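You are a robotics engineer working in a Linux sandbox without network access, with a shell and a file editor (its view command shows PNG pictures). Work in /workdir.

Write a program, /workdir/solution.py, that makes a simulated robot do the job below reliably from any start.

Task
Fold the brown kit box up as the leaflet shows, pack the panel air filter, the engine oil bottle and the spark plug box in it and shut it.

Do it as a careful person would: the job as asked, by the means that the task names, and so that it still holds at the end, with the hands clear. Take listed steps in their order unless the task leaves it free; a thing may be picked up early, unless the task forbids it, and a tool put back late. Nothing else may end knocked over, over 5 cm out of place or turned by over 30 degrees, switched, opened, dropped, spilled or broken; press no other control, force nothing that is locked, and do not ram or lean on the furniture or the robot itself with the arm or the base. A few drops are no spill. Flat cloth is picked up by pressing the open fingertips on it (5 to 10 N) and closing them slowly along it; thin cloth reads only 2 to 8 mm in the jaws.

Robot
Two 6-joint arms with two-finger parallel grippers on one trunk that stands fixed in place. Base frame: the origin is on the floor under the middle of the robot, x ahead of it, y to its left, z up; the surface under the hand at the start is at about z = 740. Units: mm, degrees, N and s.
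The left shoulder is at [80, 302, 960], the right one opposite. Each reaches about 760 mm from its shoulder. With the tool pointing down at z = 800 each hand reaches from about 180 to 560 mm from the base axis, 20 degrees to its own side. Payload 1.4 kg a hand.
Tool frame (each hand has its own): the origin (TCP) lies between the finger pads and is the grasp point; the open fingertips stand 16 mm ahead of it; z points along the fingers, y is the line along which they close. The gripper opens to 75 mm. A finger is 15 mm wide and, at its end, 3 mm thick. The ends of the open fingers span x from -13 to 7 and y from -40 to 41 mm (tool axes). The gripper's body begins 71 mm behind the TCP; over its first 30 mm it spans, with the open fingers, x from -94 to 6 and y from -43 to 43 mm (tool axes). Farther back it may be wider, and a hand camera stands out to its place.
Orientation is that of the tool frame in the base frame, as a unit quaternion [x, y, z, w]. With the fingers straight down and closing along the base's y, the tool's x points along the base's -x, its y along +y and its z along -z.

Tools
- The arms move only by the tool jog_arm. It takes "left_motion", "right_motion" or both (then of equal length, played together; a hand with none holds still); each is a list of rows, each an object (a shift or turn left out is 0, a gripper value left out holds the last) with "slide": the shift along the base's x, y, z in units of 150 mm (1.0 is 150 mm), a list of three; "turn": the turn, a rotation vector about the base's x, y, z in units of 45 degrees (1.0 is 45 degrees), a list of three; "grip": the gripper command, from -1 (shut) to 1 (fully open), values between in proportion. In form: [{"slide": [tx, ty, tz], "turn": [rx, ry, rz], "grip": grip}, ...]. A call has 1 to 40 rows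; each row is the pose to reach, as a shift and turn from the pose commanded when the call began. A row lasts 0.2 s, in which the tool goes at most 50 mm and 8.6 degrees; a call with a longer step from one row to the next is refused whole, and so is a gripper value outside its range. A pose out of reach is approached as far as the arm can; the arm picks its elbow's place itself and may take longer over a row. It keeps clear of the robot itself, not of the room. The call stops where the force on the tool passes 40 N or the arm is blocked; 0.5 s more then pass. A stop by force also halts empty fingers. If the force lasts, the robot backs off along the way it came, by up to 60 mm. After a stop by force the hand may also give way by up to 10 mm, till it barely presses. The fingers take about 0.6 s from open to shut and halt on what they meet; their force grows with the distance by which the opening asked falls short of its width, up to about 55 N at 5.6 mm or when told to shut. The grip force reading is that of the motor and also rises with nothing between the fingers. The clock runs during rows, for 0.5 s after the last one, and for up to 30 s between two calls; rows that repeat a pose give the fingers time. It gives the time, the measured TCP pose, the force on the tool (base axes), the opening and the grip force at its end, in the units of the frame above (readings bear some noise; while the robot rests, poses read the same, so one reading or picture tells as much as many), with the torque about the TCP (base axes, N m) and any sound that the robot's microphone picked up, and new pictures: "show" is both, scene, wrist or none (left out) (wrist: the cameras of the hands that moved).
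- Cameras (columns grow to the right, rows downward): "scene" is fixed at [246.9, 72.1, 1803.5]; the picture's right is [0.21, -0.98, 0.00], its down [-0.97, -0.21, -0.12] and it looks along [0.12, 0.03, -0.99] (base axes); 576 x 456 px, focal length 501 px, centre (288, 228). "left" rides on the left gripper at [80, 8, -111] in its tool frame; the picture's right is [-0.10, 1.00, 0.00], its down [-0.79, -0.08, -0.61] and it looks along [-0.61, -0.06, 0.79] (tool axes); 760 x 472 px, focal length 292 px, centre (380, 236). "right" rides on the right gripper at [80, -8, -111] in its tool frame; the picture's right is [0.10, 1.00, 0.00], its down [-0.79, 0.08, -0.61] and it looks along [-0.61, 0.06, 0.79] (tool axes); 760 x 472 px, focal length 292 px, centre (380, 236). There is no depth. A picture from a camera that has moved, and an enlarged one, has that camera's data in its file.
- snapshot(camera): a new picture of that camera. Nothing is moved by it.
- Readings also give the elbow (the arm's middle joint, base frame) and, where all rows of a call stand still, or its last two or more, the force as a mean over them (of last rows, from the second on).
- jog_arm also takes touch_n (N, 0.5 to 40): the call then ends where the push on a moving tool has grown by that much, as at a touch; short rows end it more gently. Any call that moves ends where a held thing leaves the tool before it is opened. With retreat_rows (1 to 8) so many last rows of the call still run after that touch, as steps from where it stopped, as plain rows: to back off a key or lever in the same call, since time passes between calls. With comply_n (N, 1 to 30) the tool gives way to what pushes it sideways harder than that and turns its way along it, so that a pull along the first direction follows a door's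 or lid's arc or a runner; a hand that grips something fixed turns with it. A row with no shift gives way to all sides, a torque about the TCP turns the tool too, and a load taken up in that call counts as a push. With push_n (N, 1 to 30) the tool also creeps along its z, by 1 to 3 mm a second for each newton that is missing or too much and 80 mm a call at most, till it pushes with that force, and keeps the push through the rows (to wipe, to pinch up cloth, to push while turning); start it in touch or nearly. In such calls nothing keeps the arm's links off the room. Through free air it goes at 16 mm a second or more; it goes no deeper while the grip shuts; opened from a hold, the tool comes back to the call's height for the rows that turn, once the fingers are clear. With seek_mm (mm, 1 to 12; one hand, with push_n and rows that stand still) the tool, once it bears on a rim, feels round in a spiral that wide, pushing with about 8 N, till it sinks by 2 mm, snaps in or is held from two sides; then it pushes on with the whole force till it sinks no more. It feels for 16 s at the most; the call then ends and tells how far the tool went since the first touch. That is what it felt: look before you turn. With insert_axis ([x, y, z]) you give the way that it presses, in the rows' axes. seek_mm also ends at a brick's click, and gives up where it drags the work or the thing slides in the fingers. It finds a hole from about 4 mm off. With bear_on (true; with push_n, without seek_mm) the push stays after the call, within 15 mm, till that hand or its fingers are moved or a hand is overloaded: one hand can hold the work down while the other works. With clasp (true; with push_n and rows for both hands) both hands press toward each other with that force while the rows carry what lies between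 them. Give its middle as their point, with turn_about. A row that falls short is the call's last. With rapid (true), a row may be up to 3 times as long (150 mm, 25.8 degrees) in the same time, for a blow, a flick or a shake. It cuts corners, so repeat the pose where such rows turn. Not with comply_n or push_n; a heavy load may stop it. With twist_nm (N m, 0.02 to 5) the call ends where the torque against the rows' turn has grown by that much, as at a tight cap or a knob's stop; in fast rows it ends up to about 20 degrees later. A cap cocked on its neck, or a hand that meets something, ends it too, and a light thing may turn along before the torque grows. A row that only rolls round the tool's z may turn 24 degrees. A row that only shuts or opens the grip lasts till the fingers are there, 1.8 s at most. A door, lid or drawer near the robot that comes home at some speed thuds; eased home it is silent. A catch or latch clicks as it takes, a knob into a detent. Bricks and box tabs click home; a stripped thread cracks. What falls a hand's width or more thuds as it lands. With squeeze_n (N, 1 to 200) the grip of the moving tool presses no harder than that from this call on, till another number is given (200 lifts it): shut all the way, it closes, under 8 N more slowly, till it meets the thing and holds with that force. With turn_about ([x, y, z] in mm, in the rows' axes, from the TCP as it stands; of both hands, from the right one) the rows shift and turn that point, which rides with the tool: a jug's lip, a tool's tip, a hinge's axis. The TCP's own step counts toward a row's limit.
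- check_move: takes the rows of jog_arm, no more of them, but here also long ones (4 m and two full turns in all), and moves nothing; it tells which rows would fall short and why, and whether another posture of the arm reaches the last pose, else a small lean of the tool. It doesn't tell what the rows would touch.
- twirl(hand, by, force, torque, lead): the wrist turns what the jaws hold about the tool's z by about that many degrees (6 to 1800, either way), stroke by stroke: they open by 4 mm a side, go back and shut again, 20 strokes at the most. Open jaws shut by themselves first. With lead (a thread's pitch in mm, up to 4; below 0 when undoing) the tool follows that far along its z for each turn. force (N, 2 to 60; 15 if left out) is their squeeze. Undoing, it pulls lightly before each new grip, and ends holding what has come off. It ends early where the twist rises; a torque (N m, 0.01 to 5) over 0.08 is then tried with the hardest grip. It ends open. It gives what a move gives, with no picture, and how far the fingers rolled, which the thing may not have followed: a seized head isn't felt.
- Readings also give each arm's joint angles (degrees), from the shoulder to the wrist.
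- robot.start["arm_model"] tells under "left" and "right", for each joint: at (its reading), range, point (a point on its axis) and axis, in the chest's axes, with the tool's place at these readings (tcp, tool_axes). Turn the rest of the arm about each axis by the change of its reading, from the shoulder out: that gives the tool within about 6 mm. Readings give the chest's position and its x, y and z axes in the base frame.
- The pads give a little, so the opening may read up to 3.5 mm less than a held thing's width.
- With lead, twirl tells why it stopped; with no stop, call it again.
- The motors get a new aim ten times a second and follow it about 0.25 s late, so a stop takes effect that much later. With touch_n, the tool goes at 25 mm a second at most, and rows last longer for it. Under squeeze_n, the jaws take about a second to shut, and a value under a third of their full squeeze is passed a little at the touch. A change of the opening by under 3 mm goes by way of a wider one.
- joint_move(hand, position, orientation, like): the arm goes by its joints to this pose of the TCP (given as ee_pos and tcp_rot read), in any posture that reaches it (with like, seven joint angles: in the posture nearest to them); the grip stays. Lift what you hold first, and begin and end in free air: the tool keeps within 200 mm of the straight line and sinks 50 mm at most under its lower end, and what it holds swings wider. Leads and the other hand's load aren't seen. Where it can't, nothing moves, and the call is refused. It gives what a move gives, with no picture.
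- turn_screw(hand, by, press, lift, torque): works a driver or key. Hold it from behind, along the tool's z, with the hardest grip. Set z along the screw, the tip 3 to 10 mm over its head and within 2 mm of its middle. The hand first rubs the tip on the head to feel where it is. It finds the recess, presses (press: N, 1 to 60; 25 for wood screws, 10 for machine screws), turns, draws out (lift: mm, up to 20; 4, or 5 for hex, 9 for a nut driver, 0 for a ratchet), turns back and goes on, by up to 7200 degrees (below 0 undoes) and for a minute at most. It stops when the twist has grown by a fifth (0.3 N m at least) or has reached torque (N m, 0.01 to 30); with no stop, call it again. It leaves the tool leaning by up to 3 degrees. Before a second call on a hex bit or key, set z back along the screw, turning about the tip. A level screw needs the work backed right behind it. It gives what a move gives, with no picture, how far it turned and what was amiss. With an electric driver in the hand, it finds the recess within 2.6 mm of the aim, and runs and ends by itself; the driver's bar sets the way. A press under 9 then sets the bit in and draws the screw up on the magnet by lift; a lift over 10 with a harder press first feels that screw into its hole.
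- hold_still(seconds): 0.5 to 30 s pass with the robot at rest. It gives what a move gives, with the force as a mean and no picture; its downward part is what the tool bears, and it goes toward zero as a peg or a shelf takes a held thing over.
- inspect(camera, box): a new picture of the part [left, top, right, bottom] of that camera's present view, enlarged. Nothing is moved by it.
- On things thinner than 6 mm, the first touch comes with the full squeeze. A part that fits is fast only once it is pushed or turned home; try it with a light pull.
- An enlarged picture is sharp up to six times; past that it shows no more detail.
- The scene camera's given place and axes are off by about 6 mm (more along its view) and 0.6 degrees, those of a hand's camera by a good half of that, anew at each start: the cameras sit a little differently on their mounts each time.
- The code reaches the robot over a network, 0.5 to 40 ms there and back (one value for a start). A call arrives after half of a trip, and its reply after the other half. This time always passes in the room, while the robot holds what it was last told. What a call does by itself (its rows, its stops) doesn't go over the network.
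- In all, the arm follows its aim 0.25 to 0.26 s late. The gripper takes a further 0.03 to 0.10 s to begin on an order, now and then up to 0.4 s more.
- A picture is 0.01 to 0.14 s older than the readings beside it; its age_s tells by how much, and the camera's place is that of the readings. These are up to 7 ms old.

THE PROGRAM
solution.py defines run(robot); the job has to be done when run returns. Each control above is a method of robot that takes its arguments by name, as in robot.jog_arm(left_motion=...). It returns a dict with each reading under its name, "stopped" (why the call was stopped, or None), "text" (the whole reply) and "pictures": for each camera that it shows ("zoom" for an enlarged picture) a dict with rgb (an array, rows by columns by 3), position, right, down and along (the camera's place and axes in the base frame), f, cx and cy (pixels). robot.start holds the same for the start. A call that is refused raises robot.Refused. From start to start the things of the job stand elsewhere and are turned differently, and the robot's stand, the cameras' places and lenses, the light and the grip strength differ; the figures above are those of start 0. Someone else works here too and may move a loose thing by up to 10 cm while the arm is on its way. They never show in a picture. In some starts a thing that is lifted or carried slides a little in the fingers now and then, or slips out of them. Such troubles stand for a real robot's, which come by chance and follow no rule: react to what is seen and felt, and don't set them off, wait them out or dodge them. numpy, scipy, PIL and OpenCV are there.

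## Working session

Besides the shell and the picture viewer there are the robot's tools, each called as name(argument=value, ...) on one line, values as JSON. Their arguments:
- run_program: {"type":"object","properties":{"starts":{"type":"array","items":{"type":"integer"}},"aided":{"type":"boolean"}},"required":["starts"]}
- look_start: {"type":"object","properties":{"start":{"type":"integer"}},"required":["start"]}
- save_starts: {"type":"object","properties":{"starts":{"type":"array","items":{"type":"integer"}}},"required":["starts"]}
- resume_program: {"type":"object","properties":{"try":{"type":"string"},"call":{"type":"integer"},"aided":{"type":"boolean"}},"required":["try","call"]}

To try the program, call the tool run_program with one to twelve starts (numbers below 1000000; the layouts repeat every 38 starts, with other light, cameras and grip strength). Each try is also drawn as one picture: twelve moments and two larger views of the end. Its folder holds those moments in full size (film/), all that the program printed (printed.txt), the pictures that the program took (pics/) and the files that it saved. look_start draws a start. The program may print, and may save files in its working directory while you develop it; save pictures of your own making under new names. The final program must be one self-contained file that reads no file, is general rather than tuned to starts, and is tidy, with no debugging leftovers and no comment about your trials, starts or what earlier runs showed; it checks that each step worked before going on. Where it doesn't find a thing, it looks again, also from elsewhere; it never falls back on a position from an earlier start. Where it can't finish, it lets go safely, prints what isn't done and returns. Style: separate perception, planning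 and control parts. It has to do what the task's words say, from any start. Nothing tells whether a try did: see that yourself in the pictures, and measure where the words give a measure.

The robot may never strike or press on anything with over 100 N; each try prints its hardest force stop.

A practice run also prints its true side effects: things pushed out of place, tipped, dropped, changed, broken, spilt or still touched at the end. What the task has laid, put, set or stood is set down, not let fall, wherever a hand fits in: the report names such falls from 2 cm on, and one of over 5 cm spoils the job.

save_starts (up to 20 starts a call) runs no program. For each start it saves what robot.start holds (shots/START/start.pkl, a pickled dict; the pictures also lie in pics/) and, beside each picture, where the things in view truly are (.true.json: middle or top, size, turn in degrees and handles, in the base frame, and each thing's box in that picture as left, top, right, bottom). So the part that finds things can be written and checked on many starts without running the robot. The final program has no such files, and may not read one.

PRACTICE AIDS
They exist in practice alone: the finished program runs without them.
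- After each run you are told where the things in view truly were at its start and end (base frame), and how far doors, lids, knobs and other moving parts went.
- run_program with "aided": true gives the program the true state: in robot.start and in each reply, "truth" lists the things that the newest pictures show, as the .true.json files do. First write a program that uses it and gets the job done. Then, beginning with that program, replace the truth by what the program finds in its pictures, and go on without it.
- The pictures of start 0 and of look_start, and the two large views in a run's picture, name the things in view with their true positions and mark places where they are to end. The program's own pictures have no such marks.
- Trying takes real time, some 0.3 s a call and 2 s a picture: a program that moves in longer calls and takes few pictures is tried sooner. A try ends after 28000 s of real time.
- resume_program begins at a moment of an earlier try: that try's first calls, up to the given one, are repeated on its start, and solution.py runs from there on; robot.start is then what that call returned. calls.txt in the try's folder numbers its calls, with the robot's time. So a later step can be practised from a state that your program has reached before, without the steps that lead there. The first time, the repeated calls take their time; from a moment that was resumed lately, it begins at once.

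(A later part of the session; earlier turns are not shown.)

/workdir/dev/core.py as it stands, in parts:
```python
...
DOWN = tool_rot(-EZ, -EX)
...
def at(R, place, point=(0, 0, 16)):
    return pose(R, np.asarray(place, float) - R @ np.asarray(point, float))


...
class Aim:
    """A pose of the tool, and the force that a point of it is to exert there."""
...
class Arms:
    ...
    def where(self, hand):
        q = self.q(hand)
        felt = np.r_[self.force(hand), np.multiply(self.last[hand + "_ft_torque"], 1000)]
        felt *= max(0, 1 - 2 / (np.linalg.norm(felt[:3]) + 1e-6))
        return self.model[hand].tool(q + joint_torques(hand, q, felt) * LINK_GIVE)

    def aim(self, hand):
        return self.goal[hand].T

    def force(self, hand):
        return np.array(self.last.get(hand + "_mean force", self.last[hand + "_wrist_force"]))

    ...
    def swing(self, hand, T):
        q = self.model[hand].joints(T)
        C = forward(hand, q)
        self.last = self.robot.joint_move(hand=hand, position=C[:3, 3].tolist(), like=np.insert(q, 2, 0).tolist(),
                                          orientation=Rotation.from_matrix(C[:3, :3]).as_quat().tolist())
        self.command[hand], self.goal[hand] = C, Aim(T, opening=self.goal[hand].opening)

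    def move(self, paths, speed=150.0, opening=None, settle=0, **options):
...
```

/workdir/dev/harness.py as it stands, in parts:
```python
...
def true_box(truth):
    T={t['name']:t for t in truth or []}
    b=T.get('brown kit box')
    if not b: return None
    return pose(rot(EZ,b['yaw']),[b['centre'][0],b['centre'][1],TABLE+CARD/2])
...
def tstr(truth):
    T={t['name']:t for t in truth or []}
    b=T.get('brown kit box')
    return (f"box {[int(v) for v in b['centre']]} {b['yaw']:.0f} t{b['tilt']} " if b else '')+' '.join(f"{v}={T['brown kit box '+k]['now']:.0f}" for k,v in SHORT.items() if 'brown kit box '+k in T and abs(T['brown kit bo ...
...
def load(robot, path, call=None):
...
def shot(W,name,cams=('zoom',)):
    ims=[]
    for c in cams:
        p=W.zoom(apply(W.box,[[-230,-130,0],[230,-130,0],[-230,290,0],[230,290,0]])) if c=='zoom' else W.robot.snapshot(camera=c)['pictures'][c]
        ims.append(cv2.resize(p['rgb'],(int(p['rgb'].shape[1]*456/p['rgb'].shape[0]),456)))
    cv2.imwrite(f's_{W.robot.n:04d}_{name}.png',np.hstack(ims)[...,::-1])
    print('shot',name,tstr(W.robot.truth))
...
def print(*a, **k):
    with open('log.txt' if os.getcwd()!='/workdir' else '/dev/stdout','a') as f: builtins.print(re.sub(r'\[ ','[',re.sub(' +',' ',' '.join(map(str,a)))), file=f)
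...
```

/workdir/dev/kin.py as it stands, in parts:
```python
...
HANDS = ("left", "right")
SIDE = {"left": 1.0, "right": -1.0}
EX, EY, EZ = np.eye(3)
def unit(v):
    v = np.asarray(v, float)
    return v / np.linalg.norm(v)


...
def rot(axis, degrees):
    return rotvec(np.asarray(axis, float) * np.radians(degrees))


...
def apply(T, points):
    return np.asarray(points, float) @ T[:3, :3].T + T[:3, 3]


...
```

```bash
cd /workdir; cat dev/kin.py dev/flat.py dev/box.py
```

```text
import numpy as np
import cv2
from scipy.spatial.transform import Rotation

HANDS = ("left", "right")
SIDE = {"left": 1.0, "right": -1.0}
EX, EY, EZ = np.eye(3)


def unit(v):
    v = np.asarray(v, float)
    return v / np.linalg.norm(v)


def rotvec(v):
    return cv2.Rodrigues(np.asarray(v, float))[0]


def rot(axis, degrees):
    return rotvec(np.asarray(axis, float) * np.radians(degrees))


def log_rot(R):
    return Rotation.from_matrix(R).as_rotvec()


def pose(R=None, p=(0, 0, 0)):
    T = np.eye(4)
    if R is not None:
        T[:3, :3] = R
    T[:3, 3] = p
    return T


def inv(T):
    return pose(T[:3, :3].T, -T[:3, :3].T @ T[:3, 3])


def apply(T, points):
    return np.asarray(points, float) @ T[:3, :3].T + T[:3, 3]


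def hinge(point, axis, degrees):
    R = rot(axis, degrees)
    return pose(R, point - R @ np.asarray(point, float))


Q_LOW = np.array([-148, -88, 2, -88, 2, -118.0])
Q_HIGH = np.array([173, 118, 175, 88, 178, 118.0])
Q_REF = np.array([0, 0, 90, 0, 90, 0.0])


def arm_axes(hand):
    s = SIDE[hand]
    points = np.array([[60, 0, 0], [80, 0, 0], [80, 0, 264], [325, 0, 324], [399, 0, 324], [434.3, 0, 324]])
    axes = np.array([-s * EZ, EY, EY, EY, s * EZ, -s * EX])
    return points + [0, 300 * s, 960], axes


def link_poses(hand, q):
    T, out = np.eye(4), []
    for point, axis, angle in zip(*arm_axes(hand), q - Q_REF):
        T = T @ hinge(point, axis, angle)
        out.append(T)
    return out


def forward(hand, q):
    return link_poses(hand, q)[-1] @ pose(np.c_[-EZ, EY, EX], [565.3, 300 * SIDE[hand], 1240])


def inverse(hand, T):
    s = SIDE[hand]
    w = apply(T, [-44, 0, -166.3]) - [60, 300 * s, 960]
    heading = np.degrees(np.arctan2(w[1], w[0]))
    R = rot(EZ, -heading) @ T[:3, :3]
    swing = np.degrees(np.arcsin(np.clip(R[1, 2], -1, 1)))
    pitch = np.arctan2(-R[2, 2], R[0, 2])
    rest = rot(EZ, -swing) @ rot(EY, -np.degrees(pitch)) @ R
    roll = np.degrees(np.arctan2(rest[2, 1], rest[1, 1]))
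    r, h = np.hypot(w[0], w[1]) - 20 - 74 * np.cos(pitch), w[2] + 74 * np.sin(pitch)
    upper, fore, d = 264.0, np.hypot(245, 60), np.hypot(r, h)
    if not abs(upper - fore) < d < upper + fore:
        return None
    lean = np.degrees(np.arctan2(r, h) - np.arccos((upper**2 + d * d - fore**2) / (2 * upper * d)))
    elbow = np.degrees(np.arccos((d * d - upper**2 - fore**2) / (2 * upper * fore)) + np.arctan2(60, 245))
    return np.array([-s * heading, lean, elbow, np.degrees(pitch) - lean - elbow + 90, 90 + s * swing, -s * roll])


def joint_margin(hand, T):
    q = inverse(hand, T)
    if q is None:
        return -99.0
    return min(np.min(q - Q_LOW), np.min(Q_HIGH - q), q[2] - 25)


def tool_rot(z, x):
    z = unit(z)
    x = unit(np.asarray(x, float) - z * np.dot(x, z))
    return np.c_[x, np.cross(z, x), z]


def read_pose(r, hand):
    return pose(Rotation.from_quat(r[hand + "_tcp_rot"]).as_matrix(), r[hand + "_ee_pos"])


def read_joints(r, hand):
    return np.delete(r[hand + "_joint angles"], 2)


def jacobian(hand, q, point):
    """Rows: the motion (mm/rad) of a base-frame point on the tool, then the tool's turn, per joint."""
    links, (points, axes) = link_poses(hand, q), arm_axes(hand)
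    axes = np.array([L[:3, :3] @ a for L, a in zip(links, axes)])
    points = np.array([apply(L, p) for L, p in zip(links, points)])
    return np.c_[np.cross(axes, point - points), axes].T
from scipy.ndimage import map_coordinates
from scipy.optimize import least_squares
CARD = 2.8
HALF = [(0,-106.5),(5.5,-108),(9.7,-112.3),(11.2,-117.4),(90.5,-117.4),(91.5,-115.3),(120,-113.4),(145.3,-99.4),(145.3,-66.4),(141.4,-62.7),(100,-62.7),(100,-60.7),(152.6,-60.7),(152.6,-56.6),(214.9,-53.4),(214.9,-43),(218,-40.5),(218,-22),(214.9,-19)]
HALF += [(x,-y) for x,y in HALF[:3:-1]]+[(83,117.6),(83,120.3),(91,121.8),(98.5,125.4),(107,132.4),(115.6,142.3),(123.2,154),(131.3,168.5),(131.3,208.4),(82.9,225.7),(82.9,232.3),(77.8,232.5),(77.8,262),(75.8,270),(70.3,278),(63.7,282.2),(56,283.8)]
OUTLINE = np.array(HALF+[(-x,y) for x,y in HALF[:0:-1]],float)
def edge_samples(poly, step=5.0):
    P,N=[],[]
    for a,b in zip(poly,np.roll(poly,-1,0)):
        L=np.linalg.norm(b-a)
        if L<7: continue
        n=max(1,int((L-4)/step))
        for t in (2+(np.arange(n)+.5)/n*(L-4))/L:
            P.append(a+t*(b-a));N.append([(b-a)[1]/L,-(b-a)[0]/L])
    return np.array(P),np.array(N)
def cam_pose(p):
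    u,_,vt=np.linalg.svd(np.c_[p['right'],p['down'],p['along']])
    return pose(u@vt,p['position'])
def project(p,Pc):
    return Pc[...,:2]/np.maximum(Pc[...,2:],1)*p['f']+[p['cx']-.5,p['cy']-.5]
def flat_matches(p,M,reach):
    """M: box->camera."""
    if 'card' not in p:
        im=cv2.GaussianBlur(p['rgb'].astype('f4'),(0,0),.7)
        p['red']=im[...,0];p['card']=((im[...,0]>1.08*im[...,1])&(im[...,0]<1.6*im[...,1])&(im[...,1]>1.08*im[...,2])&(im[...,0]>80)).astype('f4')
        p['teal']=((im[...,1]>1.15*im[...,0])&(im[...,2]>1.1*im[...,0])&(im[...,1]>45)).astype('f4')
    P,N=edge_samples(OUTLINE);P=np.c_[P,np.full(len(P),CARD/2)];N=np.c_[N,np.zeros(len(N))]
    Pc=apply(M,P);uv=project(p,Pc);t=project(p,apply(M,P+np.cross(EZ,N)))-uv;t/=np.linalg.norm(t,axis=1)[:,None]+1e-9
    n=np.c_[-t[:,1],t[:,0]];n*=np.sign(((project(p,apply(M,P+N))-uv)*n).sum(1))[:,None]
    s=np.arange(-reach-5,reach+5.1,.5);G=uv[:,None]+s[None,:,None]*n[:,None]
    get=lambda k: map_coordinates(p[k],[G[...,1],G[...,0]],order=1)
    red,card,teal=get('red'),get('card'),get('teal')
    g=-np.gradient(red,axis=1);ok=(np.roll(card,6,1)>.7)&(np.roll(teal,-9,1)>.7);ok[:,:10]=ok[:,-10:]=False
    sc=g*ok/(1+(s/reach)**2);k=sc.argmax(1).clip(1,len(s)-2);i=np.arange(len(P))
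    good=(sc[i,k]>2)&(Pc[:,2]>30)
    d=s[k]+.5*np.clip((g[i,k-1]-g[i,k+1])/(2*(g[i,k-1]-2*g[i,k]+g[i,k+1])-1e-6),-1,1)
    eye=inv(M)[:3,3]-P;facing=((eye*N).sum(1)/eye[:,2]).clip(0,3)
    w=1/(1+facing*CARD*p['f']/Pc[:,2].clip(30))
    return P[good],(uv+d[:,None]*n)[good],(n*w[:,None])[good]
def twist(x): return pose(rotvec(x[3:6]),x[:3])
def fit_flat(p,M,reaches=(40,25,12,6,3)):
    for reach in reaches:
        P,uv,n=flat_matches(p,M,reach)
        if len(P)<20: return None
        f=lambda x:((project(p,apply(twist(x)@M,P))-uv)*n).sum(1)
        o=least_squares(lambda x:np.r_[f(x),x[:3]*reach*.01],np.zeros(6),loss='cauchy',f_scale=reach/8,x_scale=[1,1,1,.004,.004,.004])
        M=twist(o.x)@M
    return M,(P,uv,n),np.median(abs(o.fun[:-3]))


def mirrored(half):
    return np.array(half + [(-x, y) for x, y in half[::-1]], float)


def build_panels():
    """name -> (parent, point on the crease, crease axis, outline in the flat blank)."""
    panels = {
        "floor": (None, (0, 0), EX, mirrored([(93.2, -59), (93.2, 59)])),
        "F": ("floor", (0, -59), -EX, mirrored([(4, -107), (9.7, -112), (11.2, -117.4), (90, -117.4), (90, -59)])),
        "B": ("floor", (0, 59), EX, mirrored([(90, 59), (90, 117)])),
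        "lid": ("B", (0, 117), EX, mirrored([(82, 117), (82, 231.5)])),
        "tuck": ("lid", (0, 231.5), EX, mirrored([(77.8, 231.5), (77.8, 262), (75.8, 270), (70.3, 278), (63.7, 282.2), (56, 283.8)])),
    }
    ear = [(90, 62.7), (141.4, 62.7), (145.3, 66.4), (145.3, 99.4), (120, 113.4), (90, 115.3)]
    wing = [(82, 120.3), (91, 121.8), (98.5, 125.4), (107, 132.4), (115.6, 142.3), (123.2, 154), (131.3, 168.5), (131.3, 208.4), (82, 226)]
    for side, s in (("L", -1), ("R", 1)):
        for name, parent, x, outline in (
                ("Fe", "F", 90, [(x, -y) for x, y in ear[::-1]]), ("Be", "B", 90, ear), ("w", "lid", 82, wing),
                ("o", "floor", 93.2, [(93.2, -60.7), (151.2, -60.7), (151.2, 60.7), (93.2, 60.7)]),
                ("t", side + "o", 151.2, [(151.2, -56.6), (158, -56.6), (158, 56.6), (151.2, 56.6)]),
                ("i", side + "t", 158, [(158, -56.6), (214.9, -53.4), (214.9, 53.4), (158, 56.6)])):
            panels[side + name] = (parent, (s * x, 0), -s * EY, (np.array(outline, float) * [s, 1])[::s])
    return panels


PANELS = build_panels()


def panel_poses(box, angles):
    poses = {None: box}
    for name, (parent, point, axis, _) in PANELS.items():
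        poses[name] = poses[parent] @ hinge([*point, 0], axis, angles.get(name, 0))
    return poses


def lifted(points, z=0.0):
    return np.c_[points, np.full(len(points), z)]
```

```bash
cd /workdir; cat dev/core.py dev/harness.py
```

```text
LINK_MASSES = ((1, 1.5, (80, 0, 132)), (2, 1.0, (200, 0, 318)), (3, 0.47, (380, 0, 360)),
               (4, 0.4, (402, 0, 326)), (5, 0.7, (480, 0, 320)))
DOWN = tool_rot(-EZ, -EX)
TABLE = 740.0


def gravity_torques(hand, q):
    links, (points, axes) = link_poses(hand, q), arm_axes(hand)
    torques, mass, moment = np.zeros(6), 0.0, np.zeros(3)
    for j, m, centre in LINK_MASSES[::-1]:
        mass += m
        moment += m * apply(links[j], np.add(centre, [0, 300 * SIDE[hand], 960]))
        lever, axis = moment - mass * apply(links[j], points[j]), links[j][:3, :3] @ axes[j]
        torques[j] = 9.81e-3 * (lever[0] * axis[1] - lever[1] * axis[0])
    return torques


def small_pose(x):
    return pose(rotvec(np.radians(x[3:6])), x[:3])


def pose_gap(A, B):
    D = inv(A) @ B
    return np.r_[D[:3, 3], np.degrees(log_rot(D[:3, :3]))]


class ArmModel:
    MEAN = np.r_[np.zeros(18), 0, 0.02, 0.06, 0.4, 0.3, 0]
    SPREAD = np.r_[20, 20, 10, 1, 1, 0.3, 2, 1, 1, 4, 4, 4, 4, 4, 6, 0.35, 0.35, 0.35, 0.01, 0.02, 0.04, 0.1, 0.2, 0.01]

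    def __init__(self, hand, start):
        self.hand, self.views = hand, []
        self.given_mount = inv(read_pose(start, hand)) @ cam_pose(start["pictures"][hand])
        self.set(self.MEAN)

    def set(self, x):
        shoulder = pose(None, [60, 300 * SIDE[self.hand], 920])
        self.x, self.base = x, shoulder @ small_pose(x[:6]) @ inv(shoulder)
        self.mount = self.given_mount @ small_pose(x[12:18])

    def bend(self, torques):
        return self.x[6:12] + self.x[18:24] * torques + 0.08 * np.tanh(torques / 0.03) * [0, 0, 0, 1, 1, 0]

    def tool(self, q, torques=None):
        torques = gravity_torques(self.hand, q) if torques is None else torques
        return self.base @ forward(self.hand, q + self.bend(torques))

    def joints(self, T):
        q = inverse(self.hand, inv(self.base) @ T)
        return None if q is None else q - self.bend(gravity_torques(self.hand, q - self.x[6:12]))

    def margin(self, T):
        q = inverse(self.hand, inv(self.base) @ T)
        if q is None:
            return -99.0
        q = q - self.x[6:12]
        return min(np.min(q - Q_LOW), np.min(Q_HIGH - q), q[2] - 25, 110 - abs(q[5]))

    def learn(self, q, camera):
        self.views.append((q, gravity_torques(self.hand, q), camera))

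        def misfit(x):
            self.set(x)
            gaps = [pose_gap(self.tool(q, t), c @ inv(self.mount)) for q, t, c in self.views]
            return np.r_[np.ravel(gaps / np.array([0.5, 0.5, 0.4, 0.12, 0.12, 0.12])), (x - self.MEAN) / self.SPREAD]

        fit = least_squares(misfit, self.x + 1e-3, method="lm", x_scale=self.SPREAD)
        self.set(fit.x)
        return fit.fun[:-len(self.x)].reshape(-1, 6)


def blend(A, B, t):
    return pose(rotvec(t * log_rot(B[:3, :3] @ A[:3, :3].T)) @ A[:3, :3], A[:3, 3] + t * (B[:3, 3] - A[:3, 3]))


def at(R, place, point=(0, 0, 16)):
    return pose(R, np.asarray(place, float) - R @ np.asarray(point, float))


MOTOR_GIVE = np.array([0.17, 0.15, 0.11, 3.4, 4.3, 4.8])
LINK_GIVE = np.array([0.12, 0.03, 0.10, 0.35, 0.4, 0.45])


def joint_torques(hand, q, wrench):
    return wrench @ jacobian(hand, q, forward(hand, q)[:3, 3]) / 1000


class Aim:
    """A pose of the tool, and the force that a point of it is to exert there."""

    def __init__(self, T, force=(0, 0, 0), point=(0, 0, 16), opening=None):
        self.T, self.opening = T, opening
        self.wrench = np.r_[force, np.cross(T[:3, :3] @ np.asarray(point, float), force)]

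    def toward(self, other, t):
        between = Aim(blend(self.T, other.T, t), opening=self.opening + t * (other.opening - self.opening))
        between.wrench = self.wrench + t * (other.wrench - self.wrench)
        return between


class Arms:
    def __init__(self, robot):
        self.robot, self.last = robot, robot.start
        self.model = {h: ArmModel(h, robot.start) for h in HANDS}
        self.command = {h: read_pose(robot.start, h) for h in HANDS}
        self.goal = {h: Aim(self.where(h), opening=75) for h in HANDS}

    def q(self, hand):
        return inverse(hand, read_pose(self.last, hand))

    def where(self, hand):
        q = self.q(hand)
        felt = np.r_[self.force(hand), np.multiply(self.last[hand + "_ft_torque"], 1000)]
        felt *= max(0, 1 - 2 / (np.linalg.norm(felt[:3]) + 1e-6))
        return self.model[hand].tool(q + joint_torques(hand, q, felt) * LINK_GIVE)

    def aim(self, hand):
        return self.goal[hand].T

    def force(self, hand):
        return np.array(self.last.get(hand + "_mean force", self.last[hand + "_wrist_force"]))

    def order(self, hand, aim):
        q = self.model[hand].joints(aim.T)
        return forward(hand, q + joint_torques(hand, q, aim.wrench) * (MOTOR_GIVE + LINK_GIVE))

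    def swing(self, hand, T):
        q = self.model[hand].joints(T)
        C = forward(hand, q)
        self.last = self.robot.joint_move(hand=hand, position=C[:3, 3].tolist(), like=np.insert(q, 2, 0).tolist(),
                                          orientation=Rotation.from_matrix(C[:3, :3]).as_quat().tolist())
        self.command[hand], self.goal[hand] = C, Aim(T, opening=self.goal[hand].opening)

    def move(self, paths, speed=150.0, opening=None, settle=0, **options):
        paths = {h: [self.goal[h]] + [a if isinstance(a, Aim) else Aim(a, opening=(opening or {}).get(h)) for a in (p if isinstance(p, list) else [p])] for h, p in paths.items()}
        rows = {h: [] for h in paths}
        for k in range(1, len(next(iter(paths.values())))):
            gaps = [pose_gap(p[k - 1].T, p[k].T) for p in paths.values()]
            step = min(speed / 5, 42)
            loads = [np.linalg.norm((p[k].wrench - p[k - 1].wrench)[:3]) for p in paths.values()]
            n = int(np.ceil(max(max((np.linalg.norm(g[:3]) + 2 * f) / step, np.linalg.norm(g[3:]) / min(7.5, step) + f / 8, 0.1) for g, f in zip(gaps, loads))))
            for h, p in paths.items():
                if p[k].opening is None:
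                    p[k].opening = p[k - 1].opening
                rows[h] += [p[k - 1].toward(p[k], (i + 1) / n) for i in range(n)]
        rows = {h: r + r[-1:] * settle for h, r in rows.items()}
        for k in range(0, len(next(iter(rows.values()))), 40):
            motions, ends = {}, {}
            for h, r in rows.items():
                C, motions[h + "_motion"] = self.command[h], []
                for aim in r[k:k + 40]:
                    T = self.order(h, aim)
                    motions[h + "_motion"].append({"slide": ((T[:3, 3] - C[:3, 3]) / 150).tolist(), "grip": aim.opening / 37.5 - 1,
                                                   "turn": (log_rot(T[:3, :3] @ C[:3, :3].T) / (np.pi / 4)).tolist()})
                ends[h] = T, aim
            self.last = self.robot.jog_arm(**motions, **options)
            for h in ends:
                self.command[h], self.goal[h] = ends[h]
            if self.last["stopped"] or any("out of reach" in key for key in self.last):
                raise RuntimeError(self.last["stopped"] or "short")
        return True

    def grip(self, hand, opening, **options):
        self.last = self.robot.jog_arm(**{hand + "_motion": [{"grip": opening / 37.5 - 1}]}, **options)
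        self.goal[hand].opening = opening
        return self.last[hand + "_opening"]


def colour_masks(rgb):
    im = cv2.GaussianBlur(rgb.astype('f4'), (0, 0), .7)
    r, g, b = im[..., 0], im[..., 1], im[..., 2]
    return (r > 1.08 * g) & (r < 1.6 * g) & (g > 1.12 * b) & (r > 80), (g > 1.15 * r) & (b > 1.1 * r) & (g > 45)


def search_blank(p, C, yaws, cell=4.0):
    X, Y = np.meshgrid(np.arange(-150, 1050, cell), np.arange(-650, 650, cell))
    Pc = apply(inv(C), np.dstack([X, Y, np.full_like(X, TABLE + CARD)]))
    uv = project(p, Pc).astype('f4')
    uv[Pc[..., 2] < 30] = -9
    card, teal = colour_masks(p['rgb'])
    seen = cv2.remap((1.3 * card - 0.7 * teal - 0.3).astype('f4'), uv[..., 0], uv[..., 1], cv2.INTER_LINEAR)
    n, best = int(320 / cell), (-1, None)
    for yaw in yaws:
        shape = np.zeros((2 * n + 1, 2 * n + 1), 'u1')
        cv2.fillPoly(shape, [np.round((OUTLINE @ rot(EZ, yaw)[:2, :2].T / cell + n) * 16).astype('i4')], 1, shift=4)
        template = 2 * shape.astype('f4') - cv2.dilate(shape, np.ones((11, 11), 'u1'))
        _, score, _, (i, j) = cv2.minMaxLoc(cv2.matchTemplate(seen, template, cv2.TM_CCORR))
        score /= np.abs(template).sum()
        if score > best[0]:
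            best = (score, pose(rot(EZ, yaw), [X[j + n, i + n], Y[j + n, i + n], TABLE + CARD / 2]))
    return best


def planar(x):
    return pose(rot(EZ, x[2]), [x[0], x[1], 0])


def fit_flat_planar(p, C, B, reaches):
    for reach in reaches:
        P, uv, n = flat_matches(p, inv(C) @ B, reach)
        o = least_squares(lambda x: ((project(p, apply(inv(C) @ B @ planar(x), P)) - uv) * n).sum(1), np.zeros(3), loss='cauchy', f_scale=reach / 6)
        B = B @ planar(o.x)
    return B


def yaw_of(T):
    return np.degrees(np.arctan2(T[1, 0], T[0, 0]))


class World:
    def __init__(self, robot):
        self.robot, self.arms = robot, Arms(robot)
        self.lens = {k: robot.start['pictures']['scene'][k] for k in ('f', 'cx', 'cy')}
        self.scene = cam_pose(robot.start['pictures']['scene'])

    def zoom(self, points):
        uv = project(self.lens, apply(inv(self.scene), points))
        lo, hi = np.maximum(uv.min(0) - 8, 0), np.minimum(uv.max(0) + 8, [2 * self.lens['cx'], 2 * self.lens['cy']])
        return self.robot.inspect(camera='scene', box=[int(v) for v in np.r_[lo, hi]])['pictures']['zoom']

    def park(self, h):
        self.arms.swing(h, pose(DOWN, [200, 500 * SIDE[h], 1000]))

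    def calibrate(self):
        A = self.arms
        for h in HANDS:
            self.park(h)
        p = self.robot.snapshot(camera='scene')['pictures']['scene']
        score, B = search_blank(p, self.scene, range(0, 360, 4))
        B = fit_flat_planar(p, self.scene, B, (10, 5, 3))
        z = self.zoom(apply(B, np.c_[OUTLINE, np.zeros(len(OUTLINE))]))
        B = fit_flat_planar(z, self.scene, B, (8, 4))
        C0 = self.scene
        for reach in (6, 3):
            P, uv, n = flat_matches(z, inv(self.scene) @ B, reach)
            o = least_squares(lambda x: np.r_[((project(z, apply(inv(C0 @ small_pose(x)) @ B, P)) - uv) * n).sum(1) / .4, x / [6, 6, 12, .6, .6, .6]], np.zeros(6), loss='soft_l1')
            self.scene = C0 @ small_pose(o.x)
        print('blank', score, B[:3, 3], yaw_of(B), len(P), o.x)
        B = anchor(self, B)
        self.box = B
        for h in HANDS:
            s = SIDE[h]
            for k, (tilt, turn, roll) in enumerate([(15, 0, 0), (15, 0, 70), (15, 0, -70), (30, 50, 0), (30, -50, 30), (40, 0, 90), (40, 0, -90)]):
                c = apply(B, [0, 40, 0])
                head = np.degrees(np.arctan2(c[1] - 300 * s, c[0] - 60))
                R = rot(EZ, head + turn) @ rot(EY, -tilt) @ rot(EZ, roll - turn) @ DOWN
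                look = R @ unit([-.35, 0, .93])
                T = at(R, c - look * 300, (80, 0, -111))
                T[2, 3] = max(T[2, 3], TABLE + 110)
                while A.model[h].margin(T) < 8:
                    T[:3, 3] -= 10 * rot(EZ, head)[:, 0]
                A.swing(h, T)
                A.move({h: T}, show='wrist')
                p = A.last['pictures'][h]
                C = A.where(h) @ A.model[h].mount
                Bs = search_blank(p, C, yaw_of(B) + np.arange(-12, 13, 3))[1] if k == 0 else B
                M, m, e = fit_flat(p, inv(C) @ Bs)
                r = A.model[h].learn(A.q(h), B @ inv(M))
            print(h, np.abs(r).max(0).round(1), A.model[h].x[:18].round(1))
            self.park(h)
import pickle, os, time
np.set_printoptions(precision=1, suppress=True, linewidth=220)
SHORT={'front wall':'F','back wall':'B','lid':'lid','tuck flap':'tuck','left lid wing':'Lw','right lid wing':'Rw','left front ear':'LFe','right front ear':'RFe','left back ear':'LBe','right back ear':'RBe','left outer wall':'Lo','left wall top':'Lt','left inner wall':'Li','right outer wall':'Ro','right wall top':'Rt','right inner wall':'Ri'}
class Spy:
    def __init__(s, robot, n=0):
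        s.r, s.n, s.start, s.Refused, s.truth = robot, n, robot.start, robot.Refused, robot.start.get('truth')
    def __getattr__(s, name):
        f = getattr(s.r, name)
        def g(**k):
            if s.__dict__.get('W') and name in('jog_arm','joint_move'): save(s.W,'auto')
            out = f(**k); s.n += 1
            if out.get('truth') is not None: s.truth = out['truth']
            for key in out:
                if name!='check_move' and not key.startswith(('left_','right_','chest','text','truth','pictures','clock','stopped','taken','stops so')) and 'times;' not in key and 'joints allow' not in key: print('  NOTE', s.n, key, out[key])
            return out
        return g
def true_box(truth):
    T={t['name']:t for t in truth or []}
    b=T.get('brown kit box')
    if not b: return None
    return pose(rot(EZ,b['yaw']),[b['centre'][0],b['centre'][1],TABLE+CARD/2])
def anchor(W, B):
    Bt=true_box(W.robot.start.get('truth'))
    if Bt is None: return B
    W.scene=Bt@inv(B)@W.scene
    return Bt
def tstr(truth):
    T={t['name']:t for t in truth or []}
    b=T.get('brown kit box')
    return (f"box {[int(v) for v in b['centre']]} {b['yaw']:.0f} t{b['tilt']} " if b else '')+' '.join(f"{v}={T['brown kit box '+k]['now']:.0f}" for k,v in SHORT.items() if 'brown kit box '+k in T and abs(T['brown kit box '+k]['now'])>0.6)
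def save(W, name):
    r=W.robot; W.robot=W.arms.robot=None; last=W.arms.last; W.arms.last={k:v for k,v in last.items() if k!='pictures'}
    def plain(o): return {'__c':type(o).__name__,'d':{k:plain(v) for k,v in o.__dict__.items()}} if type(o).__name__ in globals() and hasattr(o,'__dict__') else {k:plain(v) for k,v in o.items()} if isinstance(o,dict) else [plain(v) for v in o] if isinstance(o,list) else o
    pickle.dump((r.n,plain(W)),open(f'ck_{name}.pkl','ab')); W.robot=W.arms.robot=r; W.arms.last=last
    if name!='auto': print('CHECKPOINT',name,'call',r.n,'clock',last.get('clock'))
def load(robot, path, call=None):
    if call: path=f'/workdir/runs/{path}/ck_auto.pkl'
    f=open(path,'rb');n,d=pickle.load(f)
    while call and n<call: n,d=pickle.load(f)
    n=call or n
    def back(o):
        if isinstance(o,dict) and '__c' in o:
            x=object.__new__(globals()[o['__c']]); x.__dict__.update({k:back(v) for k,v in o['d'].items()}); return x
        return {k:back(v) for k,v in o.items()} if isinstance(o,dict) else [back(v) for v in o] if isinstance(o,list) else o
    W=back(d); W.robot=W.arms.robot=Spy(robot,n) if robot else None
    A=W.arms
    if robot: W.robot.W=W;Spy.W0=W
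    if not hasattr(A,'goal'): A.goal={h:Aim(A.model[h].tool(inverse(h,A.command[h])),opening=min(75,A.last[h+'_opening'])) for h in HANDS}
    return W
def shot(W,name,cams=('zoom',)):
    ims=[]
    for c in cams:
        p=W.zoom(apply(W.box,[[-230,-130,0],[230,-130,0],[-230,290,0],[230,290,0]])) if c=='zoom' else W.robot.snapshot(camera=c)['pictures'][c]
        ims.append(cv2.resize(p['rgb'],(int(p['rgb'].shape[1]*456/p['rgb'].shape[0]),456)))
    cv2.imwrite(f's_{W.robot.n:04d}_{name}.png',np.hstack(ims)[...,::-1])
    print('shot',name,tstr(W.robot.truth))
def rep(W,h,tag='',point=(0,0,16)):
    A=W.arms;Bi=inv(W.box)
    print(W.robot.n,tag,h[0],'aim',apply(Bi@A.aim(h),point),'at',apply(Bi@A.where(h),point),'F',Bi[:3,:3]@A.force(h),'op',A.last[h+'_opening'],tstr(W.robot.truth))
import builtins, traceback, re
def print(*a, **k):
    with open('log.txt' if os.getcwd()!='/workdir' else '/dev/stdout','a') as f: builtins.print(re.sub(r'\[ ','[',re.sub(' +',' ',' '.join(map(str,a)))), file=f)
def run(robot):
    t=time.time()
    try: main(robot)
    except Exception: print(traceback.format_exc()[-900:])
    if getattr(Spy,'W0',None): save(Spy.W0,'auto');print('last call',Spy.W0.robot.n)
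    print('real',round(time.time()-t))
    robot.inspect(camera='scene',box=[0,0,20,20])
def ang(W,k):
    for t in W.robot.truth or []:
        if SHORT.get(t['name'][14:])==k: return t['now']
def sd(a): return np.sin(np.radians(a))
def cd(a): return np.cos(np.radians(a))
def reload(robot,path,n):
    W=load(robot,path);W.robot.n=n;W.arms.last=robot.start
    up=[{'slide':[0,0,.2]},{'slide':[0,0,.5]}];W.robot.jog_arm(left_motion=up,right_motion=up)
    for h in HANDS: W.park(h)
    W.robot.snapshot(camera='scene');W.box=true_box(W.robot.truth);return W
```

View /workdir/start0/pics/000_scene.png

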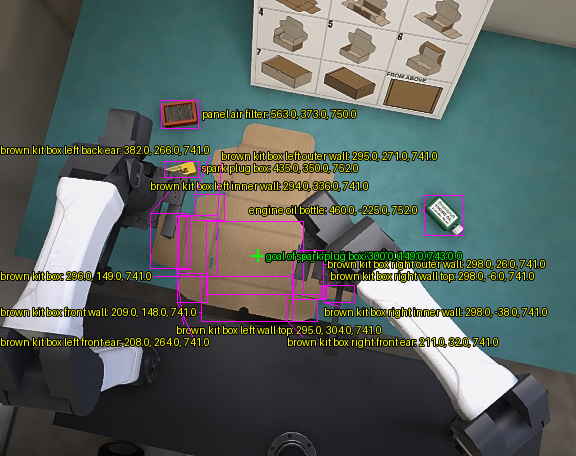

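```bash
cd /workdir; cat dev/geom.py; for e in e9 e10 e11 e13; do echo "## $e"; cat dev/$e.py; done; ls pics tmp | head -60
```

```text
from scipy.spatial import ConvexHull
def _cyl(a,b,r,n=10):
    a,b=np.array(a,float),np.array(b,float);z=unit(b-a);x=unit(np.cross(z,[.3,.5,.8]));y=np.cross(z,x)
    c=[r*(np.cos(t)*x+np.sin(t)*y) for t in np.arange(n)*2*np.pi/n];return np.r_[a+c,b+c]
def _bx(x,y,z): return np.array([(a,b,c) for a in x for b in y for c in z],float)
SECT=[(16,-6,2),(0,-25,7),(-20,-46,14),(-37,-69,21),(-52,-94,27)]
def hand_parts(h,op):
    P={}
    for s in (1,-1):
        for k,((z0,x0,t0),(z1,x1,t1)) in enumerate(zip(SECT,SECT[1:])):
            P[f"f{'+' if s>0 else '-'}{k}"]=np.r_[_bx((6,x0),(s*op/2,s*(op/2+t0)),(z0,)),_bx((6,x1),(s*op/2,s*(op/2+t1)),(z1,))]
    P['body']=_bx((6,-94),(43,-43),(-55,-101));P['motor']=_cyl((-44,0,-101),(-44,0,-195),30)
    P['cam']=_bx((66,96),(8*SIDE[h]-14,8*SIDE[h]+14),(-104,-134));P['stalk']=_cyl((-20,0,-122),(70,8*SIDE[h],-122),5,4)
    return P
def _cloud(V,step=4):
    H=ConvexHull(V);out=[]
    for a,b,c in V[H.simplices]:
        n=int(max(np.linalg.norm(b-a),np.linalg.norm(c-a),np.linalg.norm(c-b))/step)+1
        out+=[a+(b-a)*i/n+(c-a)*j/n for i in range(n+1) for j in range(n+1-i)]
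    out=np.r_[V,out];_,i=np.unique(np.round(out/step*1.3),axis=0,return_index=True);return np.r_[V,out[i]]
_CL={}
def hand_cloud(h,op):
    if h not in _CL: _CL[h]={k:_cloud(v,2 if k in('f+0','f-0') else 4) for k,v in hand_parts(h,0).items()}
    return {k:v+[0,(op/2 if k[1]=='+' else -op/2) if k[0]=='f' else 0,0] for k,v in _CL[h].items()}
def arm_parts(h,T):
    q=inverse(h,T)
    if q is None: return {}
    L=[l@pose(None,[0,300*SIDE[h],960]) for l in link_poses(h,q)]
    return {'j5':apply(L[3],_cyl((399,0,350),(399,0,410),30)),'j4':apply(L[3],_cyl((325,-36,324),(325,36,324),30)),'l4':apply(L[3],_cyl((335,0,340),(390,0,390),22,6)),
            'fore':apply(L[2],_cyl((130,0,324),(325,0,324),27)),'upper':apply(L[1],_cyl((80,0,0),(80,0,264),30))}
def plate_dist(P,poly):
    a=poly;b=np.roll(poly,-1,0);d=P[:,None,:2]-a;e=b-a
    t=((d*e).sum(2)/(e*e).sum(1)).clip(0,1);r=np.linalg.norm(d-t[...,None]*e,axis=2).min(1)
    cr=((a[:,1]>P[:,None,1])!=(b[:,1]>P[:,None,1]))&(d[...,0]<e[:,0]*d[...,1]/(e[:,1]+1e-9))
    r[cr.sum(1)%2==1]=0;z=abs(P[:,2])-1.5
    return np.where(r==0,z,np.hypot(r,z.clip(0)))
def clearances(hands,box,angles,near=4,extra=()):
    """hands: {h:(T,op)} -> text"""
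    out=[];PP=panel_poses(box,angles);ALL={}
    for h,(T,op) in hands.items():
        C={k:apply(T,v) for k,v in hand_cloud(h,op).items()}
        C.update({k:_cloud(v,14) for k,v in arm_parts(h,T).items() if k!='upper'})
        names=np.concatenate([[k]*len(v) for k,v in C.items()]);P=np.concatenate(list(C.values()));ALL[h]=(names,P)
        m=joint_margin(h,T)
        if m<9: out.append(f'{h[0]}:JOINT {m:.0f} {inverse(h,T)}')
        D={'table':P[:,2]-740+1e3*(P[:,0]<(extra or [0])[0]),'PLATE':np.hypot((P[:,0]-150).clip(0),(abs(P[:,2]-830)-20).clip(0))-18}
        for n,(_,_,_,poly) in PANELS.items():
            Q=apply(inv(PP[n]),P);k=(abs(Q[:,2])<near+2)&((Q[:,:2]>poly.min(0)-near)&(Q[:,:2]<poly.max(0)+near)).all(1)
            D[n]=np.full(len(P),99.)
            if k.any(): D[n][k]=plate_dist(Q[k],poly)
        for n,d in D.items():
            bad={}
            for i in np.nonzero(d<near)[0]: bad[names[i]]=min(bad.get(names[i],99),d[i])
            if bad: out.append(f"{h[0]}:{n}("+' '.join(f'{k}={v:.0f}' for k,v in bad.items())+')')
    if len(ALL)==2:
        from scipy.spatial import cKDTree
        (n1,P1),(n2,P2)=ALL.values();d,j=cKDTree(P2).query(P1,distance_upper_bound=40);i=d.argmin()
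        if d[i]<25: out.append(f'ARMS {n1[i]}-{n2[j[i]]}={d[i]:.0f}')
    return ' '.join(out)
def draw(hands,box,angles,az=-20,el=25,size=(420,330),scale=.75,centre=(0,0,70),label='',things=()):
    R=box[:3,:3]@rot(EZ,az)@rot(EX,-el)@np.c_[EX,-EZ,EY];c=apply(box,centre)
    W_,H_=size;im=np.full((H_,W_,3),255,'u1');zb=np.full((H_,W_),1e9)
    def face(V,col,edge=False):
        Q=(V-c)@R;uv=Q[:,:2]*scale+[W_/2,H_/2];n=np.cross(Q-Q.mean(0),np.roll(Q,-1,0)-Q.mean(0)).sum(0);n/=np.linalg.norm(n)+1e-9
        if abs(n[2])<.01: return
        m=np.zeros((H_,W_),'u1');cv2.fillPoly(m,[np.round(uv*8).astype('i4')],1,shift=3)
        if edge: cv2.polylines(m,[np.round(uv*8).astype('i4')],True,2,shift=3)
        y,x=np.nonzero(m);z=((Q[0]@n-n[0]*(x-W_/2)/scale-n[1]*(y-H_/2)/scale)/n[2]).clip(Q[:,2].min(),Q[:,2].max());k=z<zb[y,x];y,x=y[k],x[k];zb[y,x]=z[k]
        im[y,x]=np.array(col)*(.5+.5*abs(n@unit([.4,.6,.7])))*np.where(m[y,x]==2,.4,1)[:,None]
    PP=panel_poses(box,angles)
    for n,(_,_,_,poly) in PANELS.items():
        a,b=apply(PP[n],lifted(poly,1.4)),apply(PP[n],lifted(poly,-1.4));face(a,(150,210,250),1);face(b,(80,140,200),1)
        for i in range(len(a)): face(np.array([a[i-1],a[i],b[i],b[i-1]]),(40,60,90))
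    def solid(V,col):
        for t in ConvexHull(V).simplices: face(V[t],col)
    for h,(T,op) in hands.items():
        for k,V in hand_parts(h,op).items(): solid(apply(T,V),(230,150,120) if h=='left' else (120,200,120))
        for k,V in arm_parts(h,T).items(): solid(V,(200,200,200))
    for V in things: solid(V,(60,60,220))
    return cv2.putText(im,label,(4,14),0,.45,(0,0,200))
def sheet(ims,n=3,path='/workdir/tmp/a.png'):
    ims=ims+[ims[0]*0]*(-len(ims)%n);cv2.imwrite(path,np.vstack([np.hstack(ims[k:k+n]) for k in range(0,len(ims),n)]))
## e9
def main(robot):
    W=load(robot,'/workdir/runs/019_start5/ck_cal.pkl');A=W.arms;robot=W.robot
    robot.snapshot(camera='scene')
    def drag(G,tilt,op,depth,speed):
        B=W.box;print('== drag',tilt,op,depth,speed,'goal',G[:2,3],yaw_of(G))
        R={h:rot(EZ,-35*SIDE[h])@rot(EY,-tilt)@DOWN for h in HANDS}
        P=lambda h,B,z:at(R[h],apply(B,[-130*SIDE[h],20,z]))
        A.move({h:P(h,B,25) for h in HANDS},opening={h:op for h in HANDS},settle=3)
        A.move({h:P(h,B,1.4-depth) for h in HANDS},speed=50,settle=3)
        for h in HANDS: rep(W,h)
        for t0 in (0,.5):
            A.move({h:[P(h,blend(B,G,t0+t),1.4-depth) for t in (.25,.5)] for h in HANDS},speed=speed)
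            for h in HANDS: rep(W,h)
        A.move({h:P(h,G,25) for h in HANDS},speed=50)
        W.box=true_box(robot.truth);print(tstr(robot.truth))
    for h in HANDS: A.swing(h,at(rot(EZ,-35*SIDE[h])@rot(EY,-20)@DOWN,apply(W.box,[-130*SIDE[h],20,80])))
    G=lambda x,y,a:pose(rot(EZ,a),[x,y,741.4])
    drag(G(450,50,-90),30,0,3,50)
    drag(G(450,-10,-90),20,0,2,50)
    drag(G(450,-10,-70),20,0,2,100)
    drag(G(450,0,-90),0,40,3,30)
    drag(G(405,0,-90),20,0,2,50)
    save(W,'placed')
## e10
def main(robot):
    W=load(robot,'/workdir/runs/019_start5/ck_cal.pkl');A=W.arms;robot=W.robot
    B=W.box;Rb=B[:3,:3]
    robot.snapshot(camera='scene')
    # right holds in line, left lifts the left side wall by its edge
    Rr=rot(EZ,60)@rot(EY,-35)@DOWN
    def hold(x,y,f=15):
        H=lambda z:at(Rr,apply(B,[x,y,z]),(6,0,16))
        A.move({'right':[H(30),H(1.4),Aim(H(1.4),(0,0,-f),(6,0,16))]},speed=100);rep(W,'right','hold',(6,0,16));return H
    A.swing('right',at(Rr,apply(B,[60,-80,60])))
    h='left';pt=(0,37.5,16)
    def lift(x0,y,r,N,Ft,tilt,tops,speed=40):
        print('== lift',x0,y,N,tilt)
        R=rot(EY,-tilt)@tool_rot(-EZ,-EY)
        P=lambda a,r,dz=0:B@at(R,[-x0-r*cd(a)-1.4*sd(a),y,r*sd(a)-1.4*cd(a)+dz],pt)
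        F=lambda a,N,Ft:Rb@[N*cd(a)+Ft*sd(a),0,-N*sd(a)+Ft*cd(a)]
        A.move({h:[P(0,r+6,70),P(0,r+6,10)]});A.move({h:[Aim(P(0,r+6),F(0,0,-2.5),pt),Aim(P(0,r),F(0,N+2,-2.5),pt)]},speed=40,settle=2);rep(W,h,'in',pt)
        for a in tops:
            A.move({h:Aim(P(a,r),F(a,N,Ft*min(1,.3+a/15)),pt)},speed=speed);rep(W,h,f'a{a}',pt)
        A.move({h:[P(a,r+3),P(a,r+25)]},speed=60);print(tstr(robot.truth))
    A.swing(h,at(DOWN,apply(B,[-150,-80,80])))
    H=hold(50,-83)
    lift(90,-83,55.3,5,1.5,6,(5,12,22,34,46,60))
    A.move({'right':[H(1.4),H(30)]});H=hold(50,0)
    lift(93.2,0,121.7,5,1.7,6,(3,6,12))
## e11
def main(robot):
    if robot: W=reload(robot,'/workdir/runs/021_start5/ck_placed.pkl',119);A=W.arms;robot=W.robot;B=W.box
    else: B=pose(rot(EZ,-86),[452,6,741.4])
    Rb=B[:3,:3];pl=(6,0,16)
    Rl=rot(EZ,-80)@rot(EY,-45)@DOWN;H=lambda z:at(Rl,apply(B,[10,30,z]),pl)
    h='right';pt=(0,0,16);R=rot(EZ,45)@rot(EY,-45)@DOWN
    P=lambda a,r=50:at(R,apply(B,[50,-59-r*cd(a)-4*sd(a),r*sd(a)-4*cd(a)]),pt)
    F=lambda a,f:Rb@[0,f*sd(a),f*cd(a)]
    HA=lambda a,f:Aim(H(3),-F(a,f)*[1,1,0]+[0,0,-24],pl)
    if not robot:
        for a in (30,90,130,170): print(clearances({h:(P(a),0),'left':(H(2),45)},B,{'F':a}))
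        return
    A.swing('left',H(90));A.move({'left':[H(30),H(3),HA(0,0)]},speed=100,opening={'left':45});rep(W,'left','hold',pl)
    A.swing(h,pose(None,[30,-100,60])@P(40,90));A.move({h:[P(40,85),P(25,72),P(28,50)]},opening={h:0});robot.snapshot(camera='right')
    low=30
    for top,wait in [(142,0),(142,[10]),(142,[20]),(142,[30]),(142,[30,30])]:
        aa=np.linspace(low,top,int((top-low)/10))
        A.move({h:[Aim(P(a),F(a,5),pt) for a in aa],'left':[HA(a,5) for a in aa]},speed=80,settle=4);rep(W,h,f'top {top}',pt)
        for w in wait or []: A.last=robot.hold_still(seconds=w);rep(W,h,'held',pt)
        if top==150: shot(W,'a',('left',h))
        low=60;aa=np.linspace(top,low,2+int((top-low)/12))
        A.move({h:[P(a) for a in aa],'left':[HA(a,0) for a in aa]},speed=100);print('back',tstr(robot.truth))
    robot.hold_still(seconds=15);print('later',tstr(robot.truth))
## e13
def drag(W,G,press=6):
    A=W.arms;B=W.box
    R={h:rot(EZ,-35*SIDE[h])@rot(EY,-14)@DOWN for h in HANDS};pt=(5,0,16)
    spot=lambda h,B,z=0:apply(B,[-130*SIDE[h],0,z])
    P=lambda h,B,z:at(R[h],spot(h,B,z),pt)
    def path(h):
        ts=np.linspace(0,1,5)
        F=lambda t:unit(spot(h,blend(B,G,t+.01))-spot(h,blend(B,G,t)))*(.55*press+.7)-EZ*press
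        return [P(h,B,20),P(h,B,0),Aim(P(h,B,1),-EZ*press,pt)]+[Aim(P(h,blend(B,G,t),1),F(t),pt) for t in ts]+[Aim(P(h,G,1),F(1),pt)]*2+[Aim(P(h,G,1),-EZ*press,pt),P(h,G,1),P(h,G,20)]
    A.move({h:path(h) for h in HANDS},speed=50,opening={h:0 for h in HANDS})
    W.box=true_box(W.robot.truth);print('drag',tstr(W.robot.truth))
def main(robot):
    robot=Spy(robot);W=World(robot);A=W.arms;robot.W=Spy.W0=W
    W.calibrate();save(W,'cal')
    robot.snapshot(camera='scene')
    for h in HANDS: A.swing(h,at(rot(EZ,-35*SIDE[h])@rot(EY,-20)@DOWN,apply(W.box,[-130*SIDE[h],0,80])))
    for k in range(3): drag(W,pose(rot(EZ,-90),[380,0,741.4]))
    for h in HANDS: W.park(h)
    print([t for t in robot.truth if t['name']=='brown kit box'])
pics:

tmp:
b.png
cal1.py
cal17.pkl
cal2.py
cal26.pkl
cal3.py
cal4.py
cal5.py
cont.py
edges.txt
geo.py
grip.py
k.py
lay.py
m0.png
m1.png
ortho.py
ortho_raw.png
pr.py
pr2.py
tip.py
zero.py
```

```bash
cd /workdir; python3 -c "
import json
d=json.load(open('shots/0/pics/000_scene.true.json'))
for t in (d if isinstance(d,list) else d.get('things',d)): print(json.dumps(t)[:700])
"
```

```text
{"name": "brown kit box", "centre": [296.0, 149.0, 741.0], "size": [186.0, 118.0, 3.0], "yaw": -89.0, "tilt": 0, "foot_top_z": [740.0, 743.0], "box": [206, 221, 303, 294]}
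{"name": "panel air filter", "centre": [563.0, 373.0, 750.0], "size": [72.0, 48.0, 20.0], "yaw": 110.0, "tilt": 0, "foot_top_z": [740.0, 760.0], "box": [161, 100, 198, 128]}
{"name": "brown kit box inside", "top": [300.0, 149.0, 743.0], "size": [142.0, 91.0], "yaw": -89.0}
{"name": "engine oil bottle", "centre": [460.0, -225.0, 752.0], "size": [88.0, 44.0, 24.0], "yaw": -126.0, "tilt": 0, "foot_top_z": [740.0, 764.0], "box": [424, 195, 463, 235]}
{"name": "spark plug box", "centre": [435.0, 350.0, 752.0], "size": [85.0, 24.0, 24.0], "yaw": 119.0, "tilt": 0, "foot_top_z": [740.0, 764.0], "box": [164, 161, 198, 177]}
{"name": "brown kit box left inner wall", "centre": [294.0, 336.0, 741.0], "handles": [[294.0, 356.0, 741.0]], "moves": "turns", "axis": [1.0, 0.01, 0.0], "pivot": [295.0, 307.0, 741.0], "now": 0.0, "shut_open": [90.0, 0.0], "box": [150, 213, 187, 268]}
{"name": "brown kit box left wall top", "centre": [295.0, 304.0, 741.0], "moves": "turns", "axis": [1.0, 0.01, 0.0], "pivot": [295.0, 300.0, 741.0], "now": 0.0, "shut_open": [90.0, 0.0], "box": [176, 216, 190, 269]}
{"name": "brown kit box right wall top", "centre": [298.0, -6.0, 741.0], "moves": "turns", "axis": [-1.0, -0.01, 0.0], "pivot": [298.0, -2.0, 741.0], "now": 0.0, "shut_open": [90.0, 0.0], "box": [321, 286, 326, 298]}
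{"name": "brown kit box right outer wall", "centre": [298.0, 26.0, 741.0], "moves": "turns", "axis": [-1.0, -0.01, 0.0], "pivot": [297.0, 56.0, 741.0], "now": -0.0, "shut_open": [90.0, 0.0], "box": [293, 250, 323, 299]}
{"name": "brown kit box right inner wall", "centre": [298.0, -38.0, 741.0], "handles": [[299.0, -58.0, 741.0]], "moves": "turns", "axis": [-1.0, -0.01, 0.0], "pivot": [298.0, -9.0, 741.0], "now": 0.0, "shut_open": [90.0, 0.0], "box": [324, 285, 354, 302]}
{"name": "brown kit box left outer wall", "centre": [295.0, 271.0, 741.0], "moves": "turns", "axis": [1.0, 0.01, 0.0], "pivot": [295.0, 242.0, 741.0], "now": -0.0, "shut_open": [90.0, 0.0], "box": [178, 215, 217, 276]}
{"name": "brown kit box right front ear", "centre": [211.0, 32.0, 741.0], "handles": [[215.0, 11.0, 741.0]], "moves": "turns", "axis": [-1.0, -0.01, 0.0], "pivot": [209.0, 58.0, 741.0], "now": -0.0, "shut_open": [90.0, 0.0], "box": [287, 294, 317, 321]}
{"name": "brown kit box left front ear", "centre": [208.0, 264.0, 741.0], "handles": [[212.0, 285.0, 741.0]], "moves": "turns", "axis": [1.0, 0.01, 0.0], "pivot": [207.0, 238.0, 741.0], "now": -0.0, "shut_open": [90.0, 0.0], "box": [177, 273, 207, 302]}
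{"name": "brown kit box left back ear", "centre": [382.0, 266.0, 741.0], "handles": [[378.0, 287.0, 741.0]], "moves": "turns", "axis": [1.0, 0.01, 0.0], "pivot": [384.0, 240.0, 741.0], "now": 0.0, "shut_open": [90.0, 0.0], "box": [195, 194, 224, 220]}
{"name": "brown kit box right back ear", "centre": [384.0, 34.0, 741.0], "handles": [[381.0, 13.0, 741.0]], "moves": "turns", "axis": [-1.0, -0.01, 0.0], "pivot": [386.0, 60.0, 741.0], "now": 0.0, "shut_open": [90.0, 0.0]}
{"name": "brown kit box front wall", "centre": [209.0, 148.0, 741.0], "moves": "turns", "axis": [-0.01, 1.0, 0.0], "pivot": [237.0, 148.0, 741.0], "now": -0.0, "shut_open": [90.0, 0.0], "box": [201, 276, 292, 321]}
```

```bash
cd /workdir; cat > dev/e14.py <<'E'
def main(robot):
    W=load(robot,'030_start26',call=34);A=W.arms;robot=W.robot
    robot.snapshot(camera='scene')
    pt=(5,0,16)
    def drag(turn,goal,tilt,press,lat,speed=60,log=1):
        B=W.box;print('== drag',turn,goal,tilt,press,lat)
        R={h:rot(EZ,-30*SIDE[h])@rot(EY,-tilt)@DOWN for h in HANDS}
        c0=apply(B,[0,20,1]);c1=np.r_[goal,c0[2]]
        spot=lambda h,t:c0+t*(c1-c0)+rot(EZ,(t-.5)*turn)@[0,110*SIDE[h],0]
        P=lambda h,t,z=0:at(R[h],spot(h,t)+z*EZ,pt)
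        F=lambda h,t:unit(spot(h,t+.01)-spot(h,t))*lat-EZ*press
        A.move({h:P(h,0,30) for h in HANDS},opening={h:0 for h in HANDS})
        A.move({h:[P(h,0,-1),Aim(P(h,0),-EZ*press,pt)] for h in HANDS},speed=60)
        def show(t):
            print(t,*[f"{h[0]} err{apply(A.where(h),pt)-apply(A.aim(h),pt)} F{A.force(h)}" for h in HANDS],tstr(robot.truth))
        show(0)
        for t0 in (0,.5):
            A.move({h:[Aim(P(h,t0+t),F(h,t0+t),pt) for t in (0,.125,.25,.375,.5)] for h in HANDS},speed=speed);show(t0+.5)
        A.move({h:[Aim(P(h,1),-EZ*press,pt),P(h,1),P(h,1,30)] for h in HANDS},speed=80)
        W.box=true_box(robot.truth);print('centre',apply(W.box,[0,20,0]),tstr(robot.truth))
    for h in HANDS: A.swing(h,at(rot(EZ,-30*SIDE[h])@rot(EY,-20)@DOWN,apply(W.box,[-130*SIDE[h],0,80])))
    drag(-35,(380,0),14,6,4)
    drag(-35,(390,0),25,6,4)
    shot(W,'a')
E
./mk dev/e14.py
```

```text
(no output)
```

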